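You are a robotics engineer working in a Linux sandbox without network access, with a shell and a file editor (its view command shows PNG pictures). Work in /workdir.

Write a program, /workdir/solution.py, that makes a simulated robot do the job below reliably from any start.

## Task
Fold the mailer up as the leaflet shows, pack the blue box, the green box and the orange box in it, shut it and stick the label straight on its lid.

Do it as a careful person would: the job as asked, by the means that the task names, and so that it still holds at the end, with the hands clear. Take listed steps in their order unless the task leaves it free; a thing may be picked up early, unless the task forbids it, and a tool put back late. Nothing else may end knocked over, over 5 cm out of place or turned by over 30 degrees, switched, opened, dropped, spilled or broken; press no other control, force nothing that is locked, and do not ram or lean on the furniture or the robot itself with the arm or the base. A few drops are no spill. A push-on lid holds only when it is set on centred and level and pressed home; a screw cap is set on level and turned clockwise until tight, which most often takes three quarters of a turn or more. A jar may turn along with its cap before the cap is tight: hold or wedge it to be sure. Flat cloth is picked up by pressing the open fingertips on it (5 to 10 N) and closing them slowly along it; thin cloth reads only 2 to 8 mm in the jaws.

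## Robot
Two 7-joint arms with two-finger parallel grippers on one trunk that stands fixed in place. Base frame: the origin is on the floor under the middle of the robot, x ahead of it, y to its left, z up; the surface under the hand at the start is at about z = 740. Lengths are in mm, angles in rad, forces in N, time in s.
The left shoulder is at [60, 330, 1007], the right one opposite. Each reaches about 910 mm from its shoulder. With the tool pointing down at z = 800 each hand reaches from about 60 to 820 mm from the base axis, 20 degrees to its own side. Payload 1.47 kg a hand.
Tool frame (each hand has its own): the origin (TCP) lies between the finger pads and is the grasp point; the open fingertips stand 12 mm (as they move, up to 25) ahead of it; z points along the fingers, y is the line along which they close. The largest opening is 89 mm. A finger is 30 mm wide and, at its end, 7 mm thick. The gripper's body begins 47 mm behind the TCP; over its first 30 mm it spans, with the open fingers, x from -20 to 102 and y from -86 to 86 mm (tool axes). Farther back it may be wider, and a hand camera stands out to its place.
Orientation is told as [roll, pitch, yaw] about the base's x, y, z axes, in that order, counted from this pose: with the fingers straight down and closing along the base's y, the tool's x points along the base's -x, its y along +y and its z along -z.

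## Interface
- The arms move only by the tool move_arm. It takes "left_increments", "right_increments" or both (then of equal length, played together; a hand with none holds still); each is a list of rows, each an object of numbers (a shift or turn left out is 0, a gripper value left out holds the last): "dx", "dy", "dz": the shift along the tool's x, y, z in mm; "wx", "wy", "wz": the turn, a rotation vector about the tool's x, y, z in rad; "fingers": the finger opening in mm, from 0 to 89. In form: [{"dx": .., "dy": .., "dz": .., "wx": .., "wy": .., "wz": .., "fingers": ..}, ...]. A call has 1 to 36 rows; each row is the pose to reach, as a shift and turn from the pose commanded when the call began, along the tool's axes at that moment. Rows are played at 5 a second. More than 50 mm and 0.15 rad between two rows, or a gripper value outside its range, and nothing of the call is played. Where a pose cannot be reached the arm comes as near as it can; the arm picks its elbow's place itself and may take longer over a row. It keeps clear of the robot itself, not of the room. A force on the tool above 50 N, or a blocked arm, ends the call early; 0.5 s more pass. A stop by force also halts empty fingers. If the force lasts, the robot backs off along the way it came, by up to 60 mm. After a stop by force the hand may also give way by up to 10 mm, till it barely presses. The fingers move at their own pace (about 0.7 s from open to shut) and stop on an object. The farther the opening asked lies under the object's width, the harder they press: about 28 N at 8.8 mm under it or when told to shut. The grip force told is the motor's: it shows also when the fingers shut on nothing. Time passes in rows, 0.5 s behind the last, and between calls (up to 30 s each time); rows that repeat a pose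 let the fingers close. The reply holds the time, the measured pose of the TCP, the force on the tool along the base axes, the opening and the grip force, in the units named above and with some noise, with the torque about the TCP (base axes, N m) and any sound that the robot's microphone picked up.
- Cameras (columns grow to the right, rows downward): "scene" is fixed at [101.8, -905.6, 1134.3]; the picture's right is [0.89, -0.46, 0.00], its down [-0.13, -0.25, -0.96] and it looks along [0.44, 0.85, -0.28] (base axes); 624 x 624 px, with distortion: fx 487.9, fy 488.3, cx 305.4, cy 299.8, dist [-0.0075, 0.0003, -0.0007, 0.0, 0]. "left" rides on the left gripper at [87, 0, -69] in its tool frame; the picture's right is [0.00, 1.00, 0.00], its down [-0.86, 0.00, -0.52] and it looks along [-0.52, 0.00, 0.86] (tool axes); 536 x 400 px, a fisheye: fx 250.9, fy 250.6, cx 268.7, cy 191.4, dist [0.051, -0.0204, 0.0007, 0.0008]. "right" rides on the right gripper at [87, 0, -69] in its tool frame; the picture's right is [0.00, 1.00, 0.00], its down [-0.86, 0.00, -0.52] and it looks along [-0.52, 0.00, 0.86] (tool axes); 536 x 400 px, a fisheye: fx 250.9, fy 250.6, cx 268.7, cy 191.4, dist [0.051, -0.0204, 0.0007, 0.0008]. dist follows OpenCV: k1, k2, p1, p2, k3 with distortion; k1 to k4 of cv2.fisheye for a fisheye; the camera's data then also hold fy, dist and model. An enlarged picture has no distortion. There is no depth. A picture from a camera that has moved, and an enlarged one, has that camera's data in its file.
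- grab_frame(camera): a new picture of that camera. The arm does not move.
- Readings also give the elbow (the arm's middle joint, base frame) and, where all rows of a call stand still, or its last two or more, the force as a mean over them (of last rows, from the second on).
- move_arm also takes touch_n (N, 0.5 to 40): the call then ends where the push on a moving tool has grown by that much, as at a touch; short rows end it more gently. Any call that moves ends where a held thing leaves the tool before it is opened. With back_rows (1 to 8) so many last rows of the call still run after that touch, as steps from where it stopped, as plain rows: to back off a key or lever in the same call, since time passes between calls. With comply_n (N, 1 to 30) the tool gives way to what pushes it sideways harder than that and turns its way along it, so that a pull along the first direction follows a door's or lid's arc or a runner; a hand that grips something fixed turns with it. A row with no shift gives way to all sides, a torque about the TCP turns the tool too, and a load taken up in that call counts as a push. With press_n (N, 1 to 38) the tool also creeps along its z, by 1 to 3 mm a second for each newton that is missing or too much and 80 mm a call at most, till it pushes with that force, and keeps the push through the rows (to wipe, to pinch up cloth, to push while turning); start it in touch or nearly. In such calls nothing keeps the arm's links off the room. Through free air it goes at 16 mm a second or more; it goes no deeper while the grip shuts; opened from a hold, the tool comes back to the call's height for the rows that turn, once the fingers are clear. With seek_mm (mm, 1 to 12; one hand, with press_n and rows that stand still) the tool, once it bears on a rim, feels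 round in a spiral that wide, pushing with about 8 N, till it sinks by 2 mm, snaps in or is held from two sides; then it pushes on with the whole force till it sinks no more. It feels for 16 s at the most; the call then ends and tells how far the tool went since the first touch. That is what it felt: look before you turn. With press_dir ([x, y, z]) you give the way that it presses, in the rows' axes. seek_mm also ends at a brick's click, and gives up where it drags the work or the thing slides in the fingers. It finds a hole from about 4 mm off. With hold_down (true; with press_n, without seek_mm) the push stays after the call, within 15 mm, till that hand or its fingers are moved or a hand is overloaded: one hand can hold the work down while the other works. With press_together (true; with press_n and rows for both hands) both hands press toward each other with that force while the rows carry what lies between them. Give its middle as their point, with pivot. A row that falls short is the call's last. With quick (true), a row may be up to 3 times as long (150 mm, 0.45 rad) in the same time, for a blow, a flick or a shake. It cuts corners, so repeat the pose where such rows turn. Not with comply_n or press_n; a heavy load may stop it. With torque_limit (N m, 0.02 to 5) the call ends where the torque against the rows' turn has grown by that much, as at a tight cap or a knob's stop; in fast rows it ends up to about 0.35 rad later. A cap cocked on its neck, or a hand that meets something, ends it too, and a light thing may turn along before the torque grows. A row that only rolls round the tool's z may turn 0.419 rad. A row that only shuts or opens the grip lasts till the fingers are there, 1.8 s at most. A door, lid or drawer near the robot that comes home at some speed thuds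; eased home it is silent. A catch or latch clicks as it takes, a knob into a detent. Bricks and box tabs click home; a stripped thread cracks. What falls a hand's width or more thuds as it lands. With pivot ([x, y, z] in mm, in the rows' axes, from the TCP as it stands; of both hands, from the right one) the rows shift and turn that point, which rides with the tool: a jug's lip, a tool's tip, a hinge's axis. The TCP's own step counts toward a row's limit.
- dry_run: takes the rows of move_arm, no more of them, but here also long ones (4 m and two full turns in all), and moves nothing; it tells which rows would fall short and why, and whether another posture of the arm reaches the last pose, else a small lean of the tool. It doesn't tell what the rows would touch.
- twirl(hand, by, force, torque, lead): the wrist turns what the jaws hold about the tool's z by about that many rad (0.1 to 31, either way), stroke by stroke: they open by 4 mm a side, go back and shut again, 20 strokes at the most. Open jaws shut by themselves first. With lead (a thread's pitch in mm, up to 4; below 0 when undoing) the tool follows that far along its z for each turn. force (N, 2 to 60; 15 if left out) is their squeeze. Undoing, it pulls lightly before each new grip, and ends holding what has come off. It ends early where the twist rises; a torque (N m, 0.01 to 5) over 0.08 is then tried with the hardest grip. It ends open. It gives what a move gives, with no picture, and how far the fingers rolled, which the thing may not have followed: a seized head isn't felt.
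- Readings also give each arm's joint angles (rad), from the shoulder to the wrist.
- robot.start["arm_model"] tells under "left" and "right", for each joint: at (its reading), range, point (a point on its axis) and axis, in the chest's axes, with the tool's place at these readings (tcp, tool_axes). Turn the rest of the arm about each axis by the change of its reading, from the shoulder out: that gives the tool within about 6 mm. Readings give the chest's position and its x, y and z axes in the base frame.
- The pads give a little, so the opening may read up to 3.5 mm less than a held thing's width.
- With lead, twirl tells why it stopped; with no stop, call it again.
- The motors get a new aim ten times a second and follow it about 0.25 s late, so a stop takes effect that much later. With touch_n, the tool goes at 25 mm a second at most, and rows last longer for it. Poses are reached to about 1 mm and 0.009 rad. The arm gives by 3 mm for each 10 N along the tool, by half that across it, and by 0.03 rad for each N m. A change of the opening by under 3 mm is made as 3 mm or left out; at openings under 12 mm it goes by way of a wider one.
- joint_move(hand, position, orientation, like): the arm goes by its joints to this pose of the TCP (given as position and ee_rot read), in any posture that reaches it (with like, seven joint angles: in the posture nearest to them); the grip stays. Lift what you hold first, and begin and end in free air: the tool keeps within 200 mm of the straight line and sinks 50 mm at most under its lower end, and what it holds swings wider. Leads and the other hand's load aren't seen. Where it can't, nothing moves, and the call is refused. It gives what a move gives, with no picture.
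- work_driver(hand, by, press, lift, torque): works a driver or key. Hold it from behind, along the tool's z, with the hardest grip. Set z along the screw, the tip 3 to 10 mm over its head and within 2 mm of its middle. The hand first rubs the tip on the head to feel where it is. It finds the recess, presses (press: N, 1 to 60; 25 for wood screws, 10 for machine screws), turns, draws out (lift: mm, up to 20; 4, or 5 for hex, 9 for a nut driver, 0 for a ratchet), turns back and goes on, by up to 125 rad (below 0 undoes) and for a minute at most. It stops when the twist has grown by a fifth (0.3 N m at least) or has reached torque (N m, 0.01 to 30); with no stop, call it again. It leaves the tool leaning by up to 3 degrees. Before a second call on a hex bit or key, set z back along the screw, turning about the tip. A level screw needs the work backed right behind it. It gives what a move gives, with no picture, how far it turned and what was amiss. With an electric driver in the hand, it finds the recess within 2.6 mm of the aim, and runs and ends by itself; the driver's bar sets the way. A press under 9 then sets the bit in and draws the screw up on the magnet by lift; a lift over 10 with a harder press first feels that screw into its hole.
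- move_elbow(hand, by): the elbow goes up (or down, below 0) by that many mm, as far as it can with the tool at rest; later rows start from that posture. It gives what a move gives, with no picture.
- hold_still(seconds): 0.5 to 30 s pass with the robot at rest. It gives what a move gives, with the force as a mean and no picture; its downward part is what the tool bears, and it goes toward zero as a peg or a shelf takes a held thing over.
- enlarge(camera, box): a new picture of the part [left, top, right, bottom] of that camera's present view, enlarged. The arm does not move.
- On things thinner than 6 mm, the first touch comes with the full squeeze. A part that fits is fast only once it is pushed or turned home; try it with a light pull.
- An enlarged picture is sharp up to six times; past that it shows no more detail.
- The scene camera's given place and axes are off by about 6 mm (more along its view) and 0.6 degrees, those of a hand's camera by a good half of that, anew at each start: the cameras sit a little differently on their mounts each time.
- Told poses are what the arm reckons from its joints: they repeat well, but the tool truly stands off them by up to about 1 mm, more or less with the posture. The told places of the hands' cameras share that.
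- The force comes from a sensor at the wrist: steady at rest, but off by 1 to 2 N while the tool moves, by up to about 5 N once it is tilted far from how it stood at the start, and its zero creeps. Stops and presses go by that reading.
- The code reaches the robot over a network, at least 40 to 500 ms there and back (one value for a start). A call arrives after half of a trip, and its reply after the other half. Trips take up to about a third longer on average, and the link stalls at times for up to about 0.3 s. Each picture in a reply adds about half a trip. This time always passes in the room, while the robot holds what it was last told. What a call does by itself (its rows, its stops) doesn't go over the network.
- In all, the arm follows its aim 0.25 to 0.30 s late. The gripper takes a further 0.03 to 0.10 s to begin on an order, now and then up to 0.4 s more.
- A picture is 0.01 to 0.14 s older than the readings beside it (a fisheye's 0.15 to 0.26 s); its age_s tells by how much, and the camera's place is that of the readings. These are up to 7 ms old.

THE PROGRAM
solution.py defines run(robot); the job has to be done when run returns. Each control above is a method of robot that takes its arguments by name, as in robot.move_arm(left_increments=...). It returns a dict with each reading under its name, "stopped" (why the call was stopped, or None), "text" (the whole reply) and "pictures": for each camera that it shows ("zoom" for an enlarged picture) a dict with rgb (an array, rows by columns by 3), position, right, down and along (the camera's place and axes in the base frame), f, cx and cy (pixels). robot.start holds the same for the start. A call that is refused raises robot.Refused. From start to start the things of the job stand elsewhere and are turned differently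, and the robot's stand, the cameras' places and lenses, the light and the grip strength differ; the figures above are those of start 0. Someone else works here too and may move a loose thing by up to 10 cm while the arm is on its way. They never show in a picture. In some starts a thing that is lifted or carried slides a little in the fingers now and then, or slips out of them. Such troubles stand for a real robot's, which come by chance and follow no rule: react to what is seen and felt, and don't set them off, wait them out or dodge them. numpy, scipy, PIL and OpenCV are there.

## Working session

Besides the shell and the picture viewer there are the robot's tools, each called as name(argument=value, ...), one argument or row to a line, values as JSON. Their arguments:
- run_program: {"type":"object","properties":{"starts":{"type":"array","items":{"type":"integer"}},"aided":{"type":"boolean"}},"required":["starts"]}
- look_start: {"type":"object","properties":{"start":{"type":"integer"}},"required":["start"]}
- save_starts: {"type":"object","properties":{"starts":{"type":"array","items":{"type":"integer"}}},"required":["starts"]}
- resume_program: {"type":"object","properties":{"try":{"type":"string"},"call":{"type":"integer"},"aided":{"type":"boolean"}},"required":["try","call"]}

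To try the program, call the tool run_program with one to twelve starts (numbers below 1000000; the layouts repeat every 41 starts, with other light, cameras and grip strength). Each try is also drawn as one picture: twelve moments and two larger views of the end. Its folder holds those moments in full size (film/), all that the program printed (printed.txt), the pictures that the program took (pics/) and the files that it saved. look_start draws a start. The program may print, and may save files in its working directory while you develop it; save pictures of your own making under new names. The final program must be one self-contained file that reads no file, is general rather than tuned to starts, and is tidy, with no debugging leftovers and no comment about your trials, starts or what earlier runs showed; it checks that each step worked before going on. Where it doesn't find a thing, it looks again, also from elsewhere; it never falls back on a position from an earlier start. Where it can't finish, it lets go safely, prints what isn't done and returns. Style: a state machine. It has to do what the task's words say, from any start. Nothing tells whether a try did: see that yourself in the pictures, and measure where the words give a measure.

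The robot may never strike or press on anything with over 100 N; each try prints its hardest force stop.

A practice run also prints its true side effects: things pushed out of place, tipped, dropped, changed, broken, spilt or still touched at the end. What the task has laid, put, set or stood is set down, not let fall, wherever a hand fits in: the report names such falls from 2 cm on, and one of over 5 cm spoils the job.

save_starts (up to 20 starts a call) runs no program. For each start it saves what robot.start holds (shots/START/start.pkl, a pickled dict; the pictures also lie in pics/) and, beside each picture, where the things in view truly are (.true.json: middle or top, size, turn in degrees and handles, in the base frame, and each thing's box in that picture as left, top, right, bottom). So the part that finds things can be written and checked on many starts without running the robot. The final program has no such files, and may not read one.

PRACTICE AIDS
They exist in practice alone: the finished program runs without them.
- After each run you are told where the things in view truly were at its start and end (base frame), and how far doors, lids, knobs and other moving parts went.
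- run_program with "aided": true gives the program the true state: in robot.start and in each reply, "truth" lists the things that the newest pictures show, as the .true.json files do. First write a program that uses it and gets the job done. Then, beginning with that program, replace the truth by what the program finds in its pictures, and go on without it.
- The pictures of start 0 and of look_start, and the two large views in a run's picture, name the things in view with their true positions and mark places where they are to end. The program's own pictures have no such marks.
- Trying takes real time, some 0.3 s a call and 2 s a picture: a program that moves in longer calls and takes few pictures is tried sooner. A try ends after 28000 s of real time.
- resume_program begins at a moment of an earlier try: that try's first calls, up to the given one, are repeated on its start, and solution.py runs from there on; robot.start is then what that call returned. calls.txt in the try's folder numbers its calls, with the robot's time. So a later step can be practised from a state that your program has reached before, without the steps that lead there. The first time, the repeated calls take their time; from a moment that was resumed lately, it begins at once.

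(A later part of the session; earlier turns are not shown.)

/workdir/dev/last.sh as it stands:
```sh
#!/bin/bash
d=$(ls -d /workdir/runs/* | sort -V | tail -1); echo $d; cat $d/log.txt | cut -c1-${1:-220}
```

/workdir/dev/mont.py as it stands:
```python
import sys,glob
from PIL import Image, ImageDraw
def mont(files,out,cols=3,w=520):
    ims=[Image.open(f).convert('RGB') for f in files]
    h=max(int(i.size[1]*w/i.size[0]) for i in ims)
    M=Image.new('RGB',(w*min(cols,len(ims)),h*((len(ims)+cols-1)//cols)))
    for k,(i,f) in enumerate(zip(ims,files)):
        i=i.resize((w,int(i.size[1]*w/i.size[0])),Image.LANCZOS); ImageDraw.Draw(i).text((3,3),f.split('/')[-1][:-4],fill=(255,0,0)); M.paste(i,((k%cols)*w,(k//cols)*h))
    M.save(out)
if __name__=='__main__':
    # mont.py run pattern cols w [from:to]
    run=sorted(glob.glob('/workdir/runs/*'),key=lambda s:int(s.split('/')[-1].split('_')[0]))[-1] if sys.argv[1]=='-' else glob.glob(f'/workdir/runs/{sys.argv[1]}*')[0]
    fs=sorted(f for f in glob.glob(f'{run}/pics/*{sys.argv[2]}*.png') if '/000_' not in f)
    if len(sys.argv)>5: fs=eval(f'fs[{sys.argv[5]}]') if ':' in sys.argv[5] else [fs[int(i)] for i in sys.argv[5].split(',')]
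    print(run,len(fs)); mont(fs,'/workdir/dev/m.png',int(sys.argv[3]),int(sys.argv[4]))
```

```bash
cd /workdir; dev/last.sh | tail -32; python dev/mont.py - zoom 5 310 " -10:"
```

```text
corner r #269 tip [90.1, -9.4, 52.1] err [0.1, 0.2, 4.5] F [2.5, -2.4, 11.1] g 9.5
fly l 0.9 [-0.9, 0.5, 0.6, 1.9, -1.8, -1.1, 0.8] [-0.8, 0.8, 0.5, 2.0, -1.8, -1.0, 0.5]
90 l #275 tip [-91.4, 8.8, 123.3] err [-2.2, 0.3, -1.6] F [2.0, 2.6, 0.8] g 0.0
 r #275 tip [89.6, -8.9, 52.1] err [-0.2, 0.6, 4.4] F [2.4, -1.5, 9.2] g 9.5
   @  #276 lfe=90 liw=87 llw=84 low=90 lwt=93 rbe=90 rfe=90 riw=96 rlw=93 row=90 rwt=84 ([489.0, 29.0, 743.0], -89.0, 1)
170 l #277 tip [-41.9, 41.3, 124.0] err [-1.8, -0.0, -0.9] F [3.3, 0.7, 0.6] g 0.0
   @  #278 liw=87 llw=166 lwt=92 lid=-4 rbe=90 rfe=90 riw=96 rlw=92 row=90 rwt=84 tf=55 ([491.0, 29.0, 743.0], -90.0, 1)
   @  #280 bw=89 fw=90 llw=93 lwt=92 lid=-1 rbe=90 rfe=90 riw=96 rlw=92 row=90 rwt=84 ([491.0, 29.0, 742.0], -90.0, 0)
   @  #286 bw=89 fw=90 llw=93 lid=-1 rbe=90 rfe=90 riw=97 rlw=92 row=90 rwt=83 tf=55 ([454.0, 10.0, 741.0], -90.0, 0)
rim r #288 tip [99.1, 22.6, 60.1] err [0.2, 0.6, 6.0] F [4.9, -4.1, 13.2] g 31.5
fly l 54.4 [-0.2, 1.4, 2.2, 1.5, -1.4, 2.2, -3.0] [-1.6, -1.5, 1.0, 1.6, 1.4, 2.1, 1.4]
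0 l #292 tip [0.4, 29.4, 159.2] err [0.2, 0.8, 4.8] F [0.5, -1.0, 7.7] g 65.4
   @  #293 bw=90 llw=92 lwt=92 lid=-5 rbe=90 rfe=90 riw=97 rlw=92 row=90 rwt=83 tf=83 ([454.0, 10.0, 741.0], -90.0, 0)
30 l #294 tip [0.3, -2.2, 145.3] err [0.1, 1.6, 12.7] F [-0.1, 0.2, 18.3] g 66.1
 r #294 tip [99.1, 22.8, 60.1] err [0.2, 0.8, 6.0] F [1.8, -0.8, 11.3] g 31.5
   @  #295 bw=91 llw=92 lwt=92 lid=14 rbe=90 rfe=90 riw=97 rlw=92 row=90 rwt=83 tf=81 ([454.0, 10.0, 741.0], -90.0, 0)
NOTE #296 left [10.6, -0.2, 24.3] [-0.5, 3.7, -0.1] [-1.019, -1.595, 1.307, 2.196, 1.471, 1.468, 1.487] ["left hand out of reach, approached as far as the arm can: row 3 (row 3: the arm would meet the robot's body; short
50 l #296 tip [0.4, -9.6, 134.7] err [0.0, 0.0, 0.0] F [-0.1, -0.3, 18.6] g 66.9 left hand out of reach, approached as far as the a
 r #296 tip [99.2, 22.8, 60.2] err [0.3, 0.8, 6.1] F [1.8, -1.2, 11.4] g 31.2 left hand out of reach, approached as far as the a
   @  #297 fw=90 llw=92 lwt=92 lid=21 rbe=90 rfe=90 riw=97 rlw=92 row=90 rwt=83 tf=84 ([454.0, 10.0, 741.0], -90.0, 0)
NOTE #298 left [20.5, -0.2, 41.8] [-0.5, 15.7, -0.2] [-1.019, -1.595, 1.307, 2.196, 1.471, 1.468, 1.487] ["left hand out of reach, approached as far as the arm can: row 1 (row 1: the arm would meet the robot's body; shor
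62 l #298 tip [0.4, -9.6, 134.7] err [0.0, 0.0, 0.0] F [0.1, -0.6, 18.6] g 66.9 left hand out of reach, approached as far as the a
 r #298 tip [99.2, 22.9, 60.1] err [0.3, 0.9, 6.0] F [1.9, -1.3, 11.5] g 31.5 left hand out of reach, approached as far as the a
   @  #299 fw=90 llw=92 lwt=92 lid=21 rbe=90 rfe=90 riw=97 rlw=92 row=90 rwt=83 tf=84 ([454.0, 10.0, 741.0], -90.0, 0)
NOTE #300 left [35.2, -0.2, 61.4] [-0.5, -7.1, -0.1] [-1.019, -1.595, 1.307, 2.196, 1.471, 1.468, 1.487] ["left hand out of reach, approached as far as the arm can: row 1 (row 1: the arm would meet the robot's body; shor
84 l #300 tip [0.4, -9.6, 134.7] err [0.0, 0.0, 0.0] F [0.2, -0.3, 18.3] g 66.9 left hand out of reach, approached as far as the a
   @  #301 fw=90 llw=92 lwt=92 lid=21 rbe=90 rfe=90 riw=97 rlw=92 row=90 rwt=83 tf=84 ([454.0, 10.0, 741.0], -90.0, 0)
   @  #305 fw=90 llw=92 lwt=91 lid=30 rbe=90 rfe=90 riw=97 rlw=92 row=90 rwt=83 tf=-14 ([447.0, 10.0, 741.0], -90.0, 0)
92 l #306 tip [0.8, -37.1, 72.5] err [0.7, -2.0, 5.3] F [-1.6, -2.7, 29.3] g 3.0
   @  #307 fw=90 lfe=90 liw=88 llw=92 lwt=91 lid=90 rfe=90 riw=97 rlw=92 rwt=82 tf=-84 ([466.0, 9.0, 741.0], -90.0, 0)
   @  #309 fw=90 llw=92 lwt=91 lid=51 rbe=90 rfe=90 riw=97 rlw=92 row=90 rwt=82 tf=-46 ([446.0, 11.0, 742.0], -90.0, 0)
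   @  #310 fw=90 llw=92 lwt=91 lid=51 rbe=90 rfe=90 riw=97 rlw=92 row=90 rwt=82 tf=-46 ([446.0, 11.0, 742.0], -90.0, 0)
/workdir/runs/052_start4 10
```

View /workdir/dev/m.png

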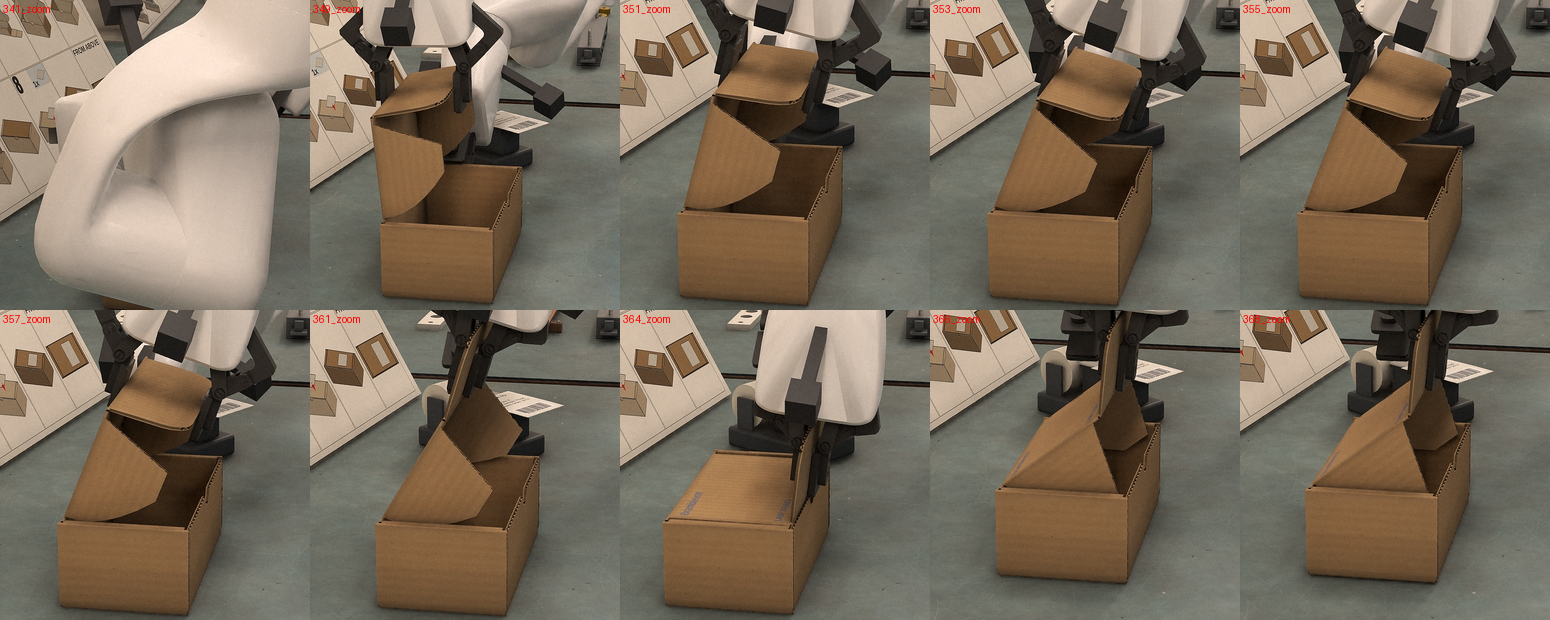

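```bash
cd /workdir; wc -l dev/*.py; cat dev/lib1.py
```

```text
   24 dev/cam.py
   18 dev/e1.py
   10 dev/e10.py
    5 dev/e11.py
    7 dev/e12.py
    9 dev/e13.py
   22 dev/e14.py
   13 dev/e15.py
   15 dev/e16.py
   34 dev/e2.py
   15 dev/e3.py
   19 dev/e4.py
    2 dev/e5.py
    8 dev/e6.py
    2 dev/e7.py
    7 dev/e8.py
   13 dev/e9.py
  100 dev/geo.py
   12 dev/geo0.py
  334 dev/keep.py
   29 dev/kin.py
   88 dev/lib0.py
  187 dev/lib1.py
   15 dev/mont.py
   35 dev/s1.py
   27 dev/s2.py
   59 dev/s3.py
   18 dev/s4.py
   17 dev/s5.py
   42 dev/s6.py
   17 dev/t1.py
   11 dev/t2.py
   11 dev/t3.py
   17 dev/t4.py
    8 dev/t5.py
    5 dev/t6.py
    9 dev/truth.py
 1264 total
import numpy as np, cv2, builtins
from scipy.spatial.transform import Rotation as Rot
_log=open('log.txt','w')
def print(*a): builtins.print(*a,file=_log,flush=True)
R0=np.diag([-1.,1,-1])
def rv(v): return Rot.from_rotvec(v).as_matrix()
def Rz(a): return rv([0,0,np.radians(a)])
def Rx(a): return rv([np.radians(a),0,0])
def Ry(a): return rv([0,np.radians(a),0])
def A(*v): return np.array(v,float)
def sin(a): return np.sin(np.radians(a))
def cos(a): return np.cos(np.radians(a))
def tip(g): return -30+np.sqrt(55**2-(g/2-9.03)**2)
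def r1(v): return np.round(v,1).tolist()
def project(c,P):
    d=np.asarray(P,float)-c['position']; x=d@c['right']; y=d@c['down']; z=d@c['along']
    return np.stack([c['f']*x/z+c['cx'],c['f']*y/z+c['cy']],-1)
def aim(cam,lx=0,ly=0): return Rx(-ly)@Ry(lx)@Rz(cam)@R0
def P(point,R,g=0,toward=None,off=None):
    """pose in the mailer frame: fingertip middle (or the tip of the pad on side `toward`) at point"""
    loc=A(0,0,tip(g))
    if toward is not None: loc[1]=np.sign(R[:,1]@A(*toward))*g/2
    if off is not None: loc=loc+off
    return (A(*point)-R@loc,R,g)
S=np.diag([-1.,1,1])
def mir(q,s=-1): return q if s>0 else (S@q[0],S@q[1]@np.diag([1.,-1,1]),q[2])
def _r(a,t):
    c,s=np.cos(t),np.sin(t); x,y,z=a
    K=np.array([[0,-z,y],[z,0,-x],[-y,x,0]]); return np.eye(3)+s*K+(1-c)*K@K
JAX=np.array([(0,0,1),(0,1,0)]*3+[(0,0,1)],float)
JPT=np.array([(0,0,0),(0,0,0),(0,0,293),(52.5,0,293),(-25,0,635.5),(-25,0,635.5),(-101,0,732.5)],float)
TCP0=np.array([-101,0,882.4]); TOOL0=np.diag([-1.,-1,1])
JLO=np.array([-3.05,-2.02,-3.05,-0.05,-3.05,-1.65,-3.05]); JHI=np.array([3.05,2.05,3.05,3.15,3.05,3.1,3.05])
SH=np.array([60,-330,1007.]); MY=np.diag([1.,-1,1])
def fk(q):
    R=np.eye(3); t=SH.copy(); ax=[]; pt=[]
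    for a,p,v in zip(JAX,JPT,q):
        ax.append(R@a); pt.append(R@p+t); Q=_r(a,v); t=t+R@(p-Q@p); R=R@Q
    return R@TCP0+t,R@TOOL0,np.array(ax),np.array(pt)
def ik(h,p,R,q,like=None,n=60):
    if h=='left': p,R=MY@p,MY@R@MY
    q=np.array(q,float)
    for i in range(n):
        a,B,ax,pt=fk(q); e=np.r_[(p-a)/300,Rot.from_matrix(R@B.T).as_rotvec()]
        J=np.vstack([np.cross(ax,a-pt).T/300,ax.T]); Ji=J.T@np.linalg.inv(J@J.T+1e-3*np.eye(6)); d=Ji@e
        if like is not None and i<n-8: d+=0.3*(np.eye(7)-Ji@J)@((like-q)*np.array([1,1,1,0,0,0,0]))
        elif abs(e).max()<1e-4: break
        q=np.clip(q+d*min(1,0.4/abs(d).max()),JLO,JHI)
    return q,np.linalg.norm(e[:3])*300+np.linalg.norm(e[3:])*300
def posture(h,W):
    path=[W[0]]
    for (p,R),(p2,R2) in zip(W,W[1:]):
        w=Rot.from_matrix(R2@R.T).as_rotvec(); n=int(max(np.linalg.norm(w)/0.25,np.linalg.norm(p2-p)/60))+1
        path+=[(p+(p2-p)*k/n,rv(w*k/n)@R) for k in range(1,n+1)]
    best=(None,1e9)
    for like in ((-0.4,0.6,1.0,2.0),(0.5,0.3,0,2.0)):
        for j7 in (-2,0,2):
            q0,e=ik(h,*W[0],[*like,0,0.5,j7],A(*like,0,0,0),40); q=q0; cost=0
            for p,R in path:
                q,e=ik(h,p,R,q,None,8); m=np.minimum(q-JLO,JHI-q)
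                cost=max(cost,min(e,50)+10*np.maximum(0,0.4-m).sum()+max(0,abs(q[4])-1)+max(0,0.25-q[1])*3)
                if cost>best[1]: break
            if cost<best[1]: best=(q0,cost)
    return best
class B:
    def __init__(s,robot,n=0):
        s.r=robot; s.last=robot.start; s.cmd={}; s.truth={}; s.n=n; s.k={}; s.Rm=np.eye(3); s.c=np.zeros(3); s.scene=None
        if 'left_position' not in s.last: s.last=robot.hold_still(seconds=0.5); s.n+=1
        for h in ('left','right'): s.cmd[h]=(s.pos(h),s.rot(h),s.last[h+'_finger_gap']); s.k[h]=2
        s.tr(robot.start); s.scene=(robot.start.get('pictures') or {}).get('scene')
    def tr(s,r):
        s.seen=[]
        for t in r.get('truth') or []: s.truth[t['name']]=t; s.seen.append(t['name'])
    def frame(s,c=None,yaw=None):
        if c is None: m=s.truth['mailer']; c=m['centre']; yaw=m['yaw']
        s.c=A(c[0],c[1],740); s.Rm=Rz(yaw); s.yaw=yaw
    def pos(s,h): return np.array(s.last[h+'_position'])
    def rot(s,h): return Rot.from_euler('xyz',s.last[h+'_ee_rot']).as_matrix()@R0
    def F(s,h): return s.Rm.T@np.array(s.last[h+'_contact_force'])
    def loc(s,p): return s.Rm.T@(p-s.c)
    def at(s,h): q=s.cmd[h]; return (s.loc(q[0]),s.Rm.T@q[1],q[2])
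    def tippos(s,h,toward=None):
        R=s.Rm.T@s.rot(h); g=s.last[h+'_finger_gap']; return s.loc(s.pos(h))-P((0,0,0),R,g,toward)[0]
    def dense(s,paths,step,turn):
        n=max(len(v) for v in paths.values()); out={h:[] for h in paths}; cur={h:s.cmd[h] for h in paths}
        for i in range(n):
            nx={}
            for h,v in paths.items():
                q=v[min(i,len(v)-1)]; nx[h]=(s.c+s.Rm@q[0],s.Rm@q[1],q[2])
            w={h:Rot.from_matrix(nx[h][1]@cur[h][1].T).as_rotvec() for h in paths}
            m=max(max(1,int(np.ceil(np.linalg.norm(nx[h][0]-cur[h][0])/step-1e-6)),int(np.ceil(np.linalg.norm(w[h])/turn))) for h in paths)
            for h in paths:
                a,b=cur[h],nx[h]
                out[h]+=[(a[0]+(b[0]-a[0])*j/m,rv(w[h]*j/m)@a[1],b[2]) for j in range(1,m+1)]
            cur=nx
        return out
    def play(s,paths,step=40,turn=0.13,**o):
        paths=s.dense(paths,step,turn); n=len(next(iter(paths.values())))
        if 'press_dir' in o: o['press_dir']=[float(x) for x in s.cmd[next(iter(paths))][1].T@s.Rm@A(*o['press_dir'])]
        k=-36
        while k+36<n:
            k+=36
            kw={}
            for h,v in paths.items():
                p0,Rc,_=s.cmd[h]; rows=[]
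                for p,R,g in v[k:k+36]:
                    d=Rc.T@(p-p0); w=Rot.from_matrix(Rc.T@R).as_rotvec()
                    row=dict(zip(('dx','dy','dz','wx','wy','wz'),map(float,(*d,*w))))
                    row['fingers']=float(np.clip(g,0,89)); rows.append(row)
                kw[h+'_increments']=rows
            s.last=s.r.move_arm(**kw,**o); s.n+=1
            for h,v in paths.items():
                s.cmd[h]=v[k:k+36][-1]
                e=s.pos(h)-s.cmd[h][0]; w=Rot.from_matrix(s.rot(h)@s.cmd[h][1].T).as_rotvec()
                if s.last['stopped'] or 'press_n' in o or [n for n in s.note() if not n.startswith('heard')]:
                    if s.note() and 'as was asked' not in str(s.last['stopped']): print('NOTE #%d'%s.n,h,r1(e),r1(np.degrees(w)),s.last[h+'_joint angles'],s.note())
                    s.cmd[h]=(s.pos(h),s.rot(h),s.cmd[h][2]); s.k[h]=0
                elif np.linalg.norm(s.F(h))<1.0:
                    s.k[h]+=1; a=1/min(s.k[h],12)
                    if np.linalg.norm(e)>4 or np.linalg.norm(w)>0.05: print('OFF #%d'%s.n,h,r1(e),r1(np.degrees(w)),s.last[h+'_joint angles']); a=1; s.k[h]=1
                    s.cmd[h]=(s.cmd[h][0]+a*e,rv(a*w)@s.cmd[h][1],s.cmd[h][2])
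            if 'left the tool' in str(s.last['stopped']): k+=int(s.last['stopped'].split('row ')[1].split()[0])-36; continue
            if s.last['stopped'] and 'as was asked' not in str(s.last['stopped']) and 'touch_n' not in o: s.zoom(); raise RuntimeError(s.last['stopped'])
            if s.last['stopped']: break
        return s.last
    def note(s): return [l for l in s.last['text'].split('\n') if l and not l.startswith(('left_','right_','chest','time_s','left joints','right joints','stops so far'))]
    def go(s,h,*qs,**o): return s.play({h:list(qs)},**o)
    def by(s,h,d,g=None,**o):
        q=s.at(h); return s.go(h,(q[0]+A(*d),q[1],q[2] if g is None else g),**o)
    def grip(s,h,g): q=s.at(h); return s.go(h,*[(q[0],q[1],g)]*3)
    def hold(s,h,q,n=30):
        s.go(h,(q[0]+A(0,0,60),q[1],q[2]),(q[0]+A(0,0,6),q[1],q[2]))
        s.go(h,*[s.at(h)]*5,press_n=n,press_dir=(0,0,-1),hold_down=True); s.show(h,'hold')
    def show(s,h,tag=''):
        print(tag,h[0],'#%d'%s.n,'tip',r1(s.tippos(h)),'err',r1(s.Rm.T@(s.pos(h)-s.cmd[h][0])),'F',r1(s.F(h)),'g',s.last[h+'_finger_gap'],*[n[:50] for n in s.note()])
    def zoom(s,p=(0,0,50),half=170,tag=''):
        p=s.c+s.Rm@A(*p)
        if s.scene is None: s.scene=s.grab('scene')
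        u=project(s.scene,p); hh=min(300,half*s.scene['f']/((p-s.scene['position'])@s.scene['along']))
        u=np.clip(u,hh,623-hh)
        r=s.r.enlarge(camera='scene',box=[int(u[0]-hh),int(u[1]-hh),int(u[0]+hh),int(u[1]+hh)]); s.n+=1; s.tr(r); s.angles(tag); return r['pictures']['zoom']
    def grab(s,c):
        r=s.r.grab_frame(camera=c); s.n+=1; s.tr(r); return r['pictures'][c]
    def angles(s,tag=''):
        sh=lambda n:''.join(w[0] for w in n.split()[1:]) if n!='mailer lid' else 'lid'
        m=s.truth.get('mailer')
        print('   @',tag,'#%d'%s.n,' '.join('%s=%.0f'%(sh(n),s.truth[n]['now']) for n in sorted(s.seen) if 'now' in s.truth[n] and abs(s.truth[n]['now'])>0.7), (m['centre'],m['yaw'],m['tilt']) if 'mailer' in s.seen else '')
    def table(s,h,q):
        s.go(h,(q[0]+A(0,0,60),q[1],q[2]),(q[0]+A(0,0,5),q[1],q[2]))
        s.go(h,(q[0]-A(0,0,4),q[1],q[2]),step=1.5,touch_n=1.5); z=s.loc(s.pos(h))[2]-q[0][2]; print('table',h,round(z,2)); return z

    def jump(s,h,q,*then):
        W=[(s.c+s.Rm@v[0],s.Rm@v[1]) for v in (q,*then)]; p,R=W[0]
        j,cost=posture(h,W)
        s.last=s.r.joint_move(hand=h,position=[float(v) for v in p],orientation=[float(v) for v in Rot.from_matrix(R@R0).as_euler('xyz')],like=[float(v) for v in j]); s.n+=1
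        s.cmd[h]=(s.pos(h),s.rot(h),s.cmd[h][2]); s.k[h]=0; print('jump',h[0],round(cost,1),np.round(j,1).tolist(),np.round(s.last[h+'_joint angles'],1).tolist(),*s.note())
        return s.go(h,q)
    def swing(s,h,q):
        """to pose q, rolling the way round that joint 7 allows"""
        p0,Ra,g=s.at(h); Rb=q[1]
        D=Ra.T@Rb; tw=np.arctan2(D[1,0]-D[0,1],D[0,0]+D[1,1]); sg=1 if h=='right' else -1
        j=s.last[h+'_joint angles'][6]
        tw=min((tw-2*np.pi,tw,tw+2*np.pi),key=lambda t:abs(j+sg*t))
        w=Rot.from_matrix(Rb@rv([0,0,-tw])@Ra.T).as_rotvec(); n=max(1,int(abs(tw)/0.5)+1)
        return s.go(h,*[(p0+(q[0]-p0)*k/n,rv(w*k/n)@Ra@rv([0,0,tw*k/n]),q[2]) for k in range(1,n+1)],step=48,turn=0.145)
def up(q,d=60,g=None): return (q[0]+A(0,0,d),q[1],q[2] if g is None else g)
def back(q,d=60,g=None): return (q[0]-d*q[1][:,2],q[1],q[2] if g is None else g)
def jaw(q,g): return (q[0],q[1],g)
def about(q,R,c): return (A(*c)+R@(q[0]-A(*c)),R@q[1],q[2])
def shift(q,d): return (q[0]+A(*d),q[1],q[2])
def fwall(th,X,d=25,lean=0,cam=0,g=0):
    q=P((X,-51.5-(71-d)*cos(th),1.5+(71-d)*sin(th)),aim(cam,lean,th-90),0); return jaw(q,g)
TIPS=np.array([(x,y,z) for sx in (1,-1) for sy in (1,-1) for x,y,z in ((12*sx,6*sy,0),(16*sx,6*sy,-4),(8.5*sx,11.5*sy,-5))],float)
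def poke(point,n,R):
    """shut fingers touch, with their foremost corner, the plane through point whose normal n looks at the hand"""
    n=A(*n); return P(A(*point)-n*(TIPS@R.T@n).min(),R,0)
def tilted(az,tilt,cam):
    """hand's top leans by tilt toward the compass direction az (0 = +x, 90 = +y)"""
    return rv(A(-sin(az),cos(az),0)*np.radians(tilt))@Rz(cam)@R0
def high(q,z=300): return (A(q[0][0],q[0][1],max(z,q[0][2])),q[1],q[2])
def fly(b,h,q,*then):
    if b.at(h)[0][2]<299: b.go(h,high(b.at(h)))
    W=[(b.c+b.Rm@v[0],b.Rm@v[1]) for v in (q,*then)]; j,cost=posture(h,W); Q=high(q); p,R=b.c+b.Rm@Q[0],b.Rm@Q[1]
    for k in (.25,.5,.75,1): j,_=ik(h,W[0][0]+(p-W[0][0])*k,R,j,None,10)
    b.last=b.r.joint_move(hand=h,position=[float(v) for v in p],orientation=[float(v) for v in Rot.from_matrix(R@R0).as_euler('xyz')],like=[float(v) for v in j]); b.n+=1
    b.cmd[h]=(b.pos(h),b.rot(h),b.cmd[h][2]); b.k[h]=0; b.go(h,q); print('fly',h[0],round(cost,1),np.round(j,1).tolist(),np.round(b.last[h+'_joint angles'],1).tolist())
B.jump=fly
```

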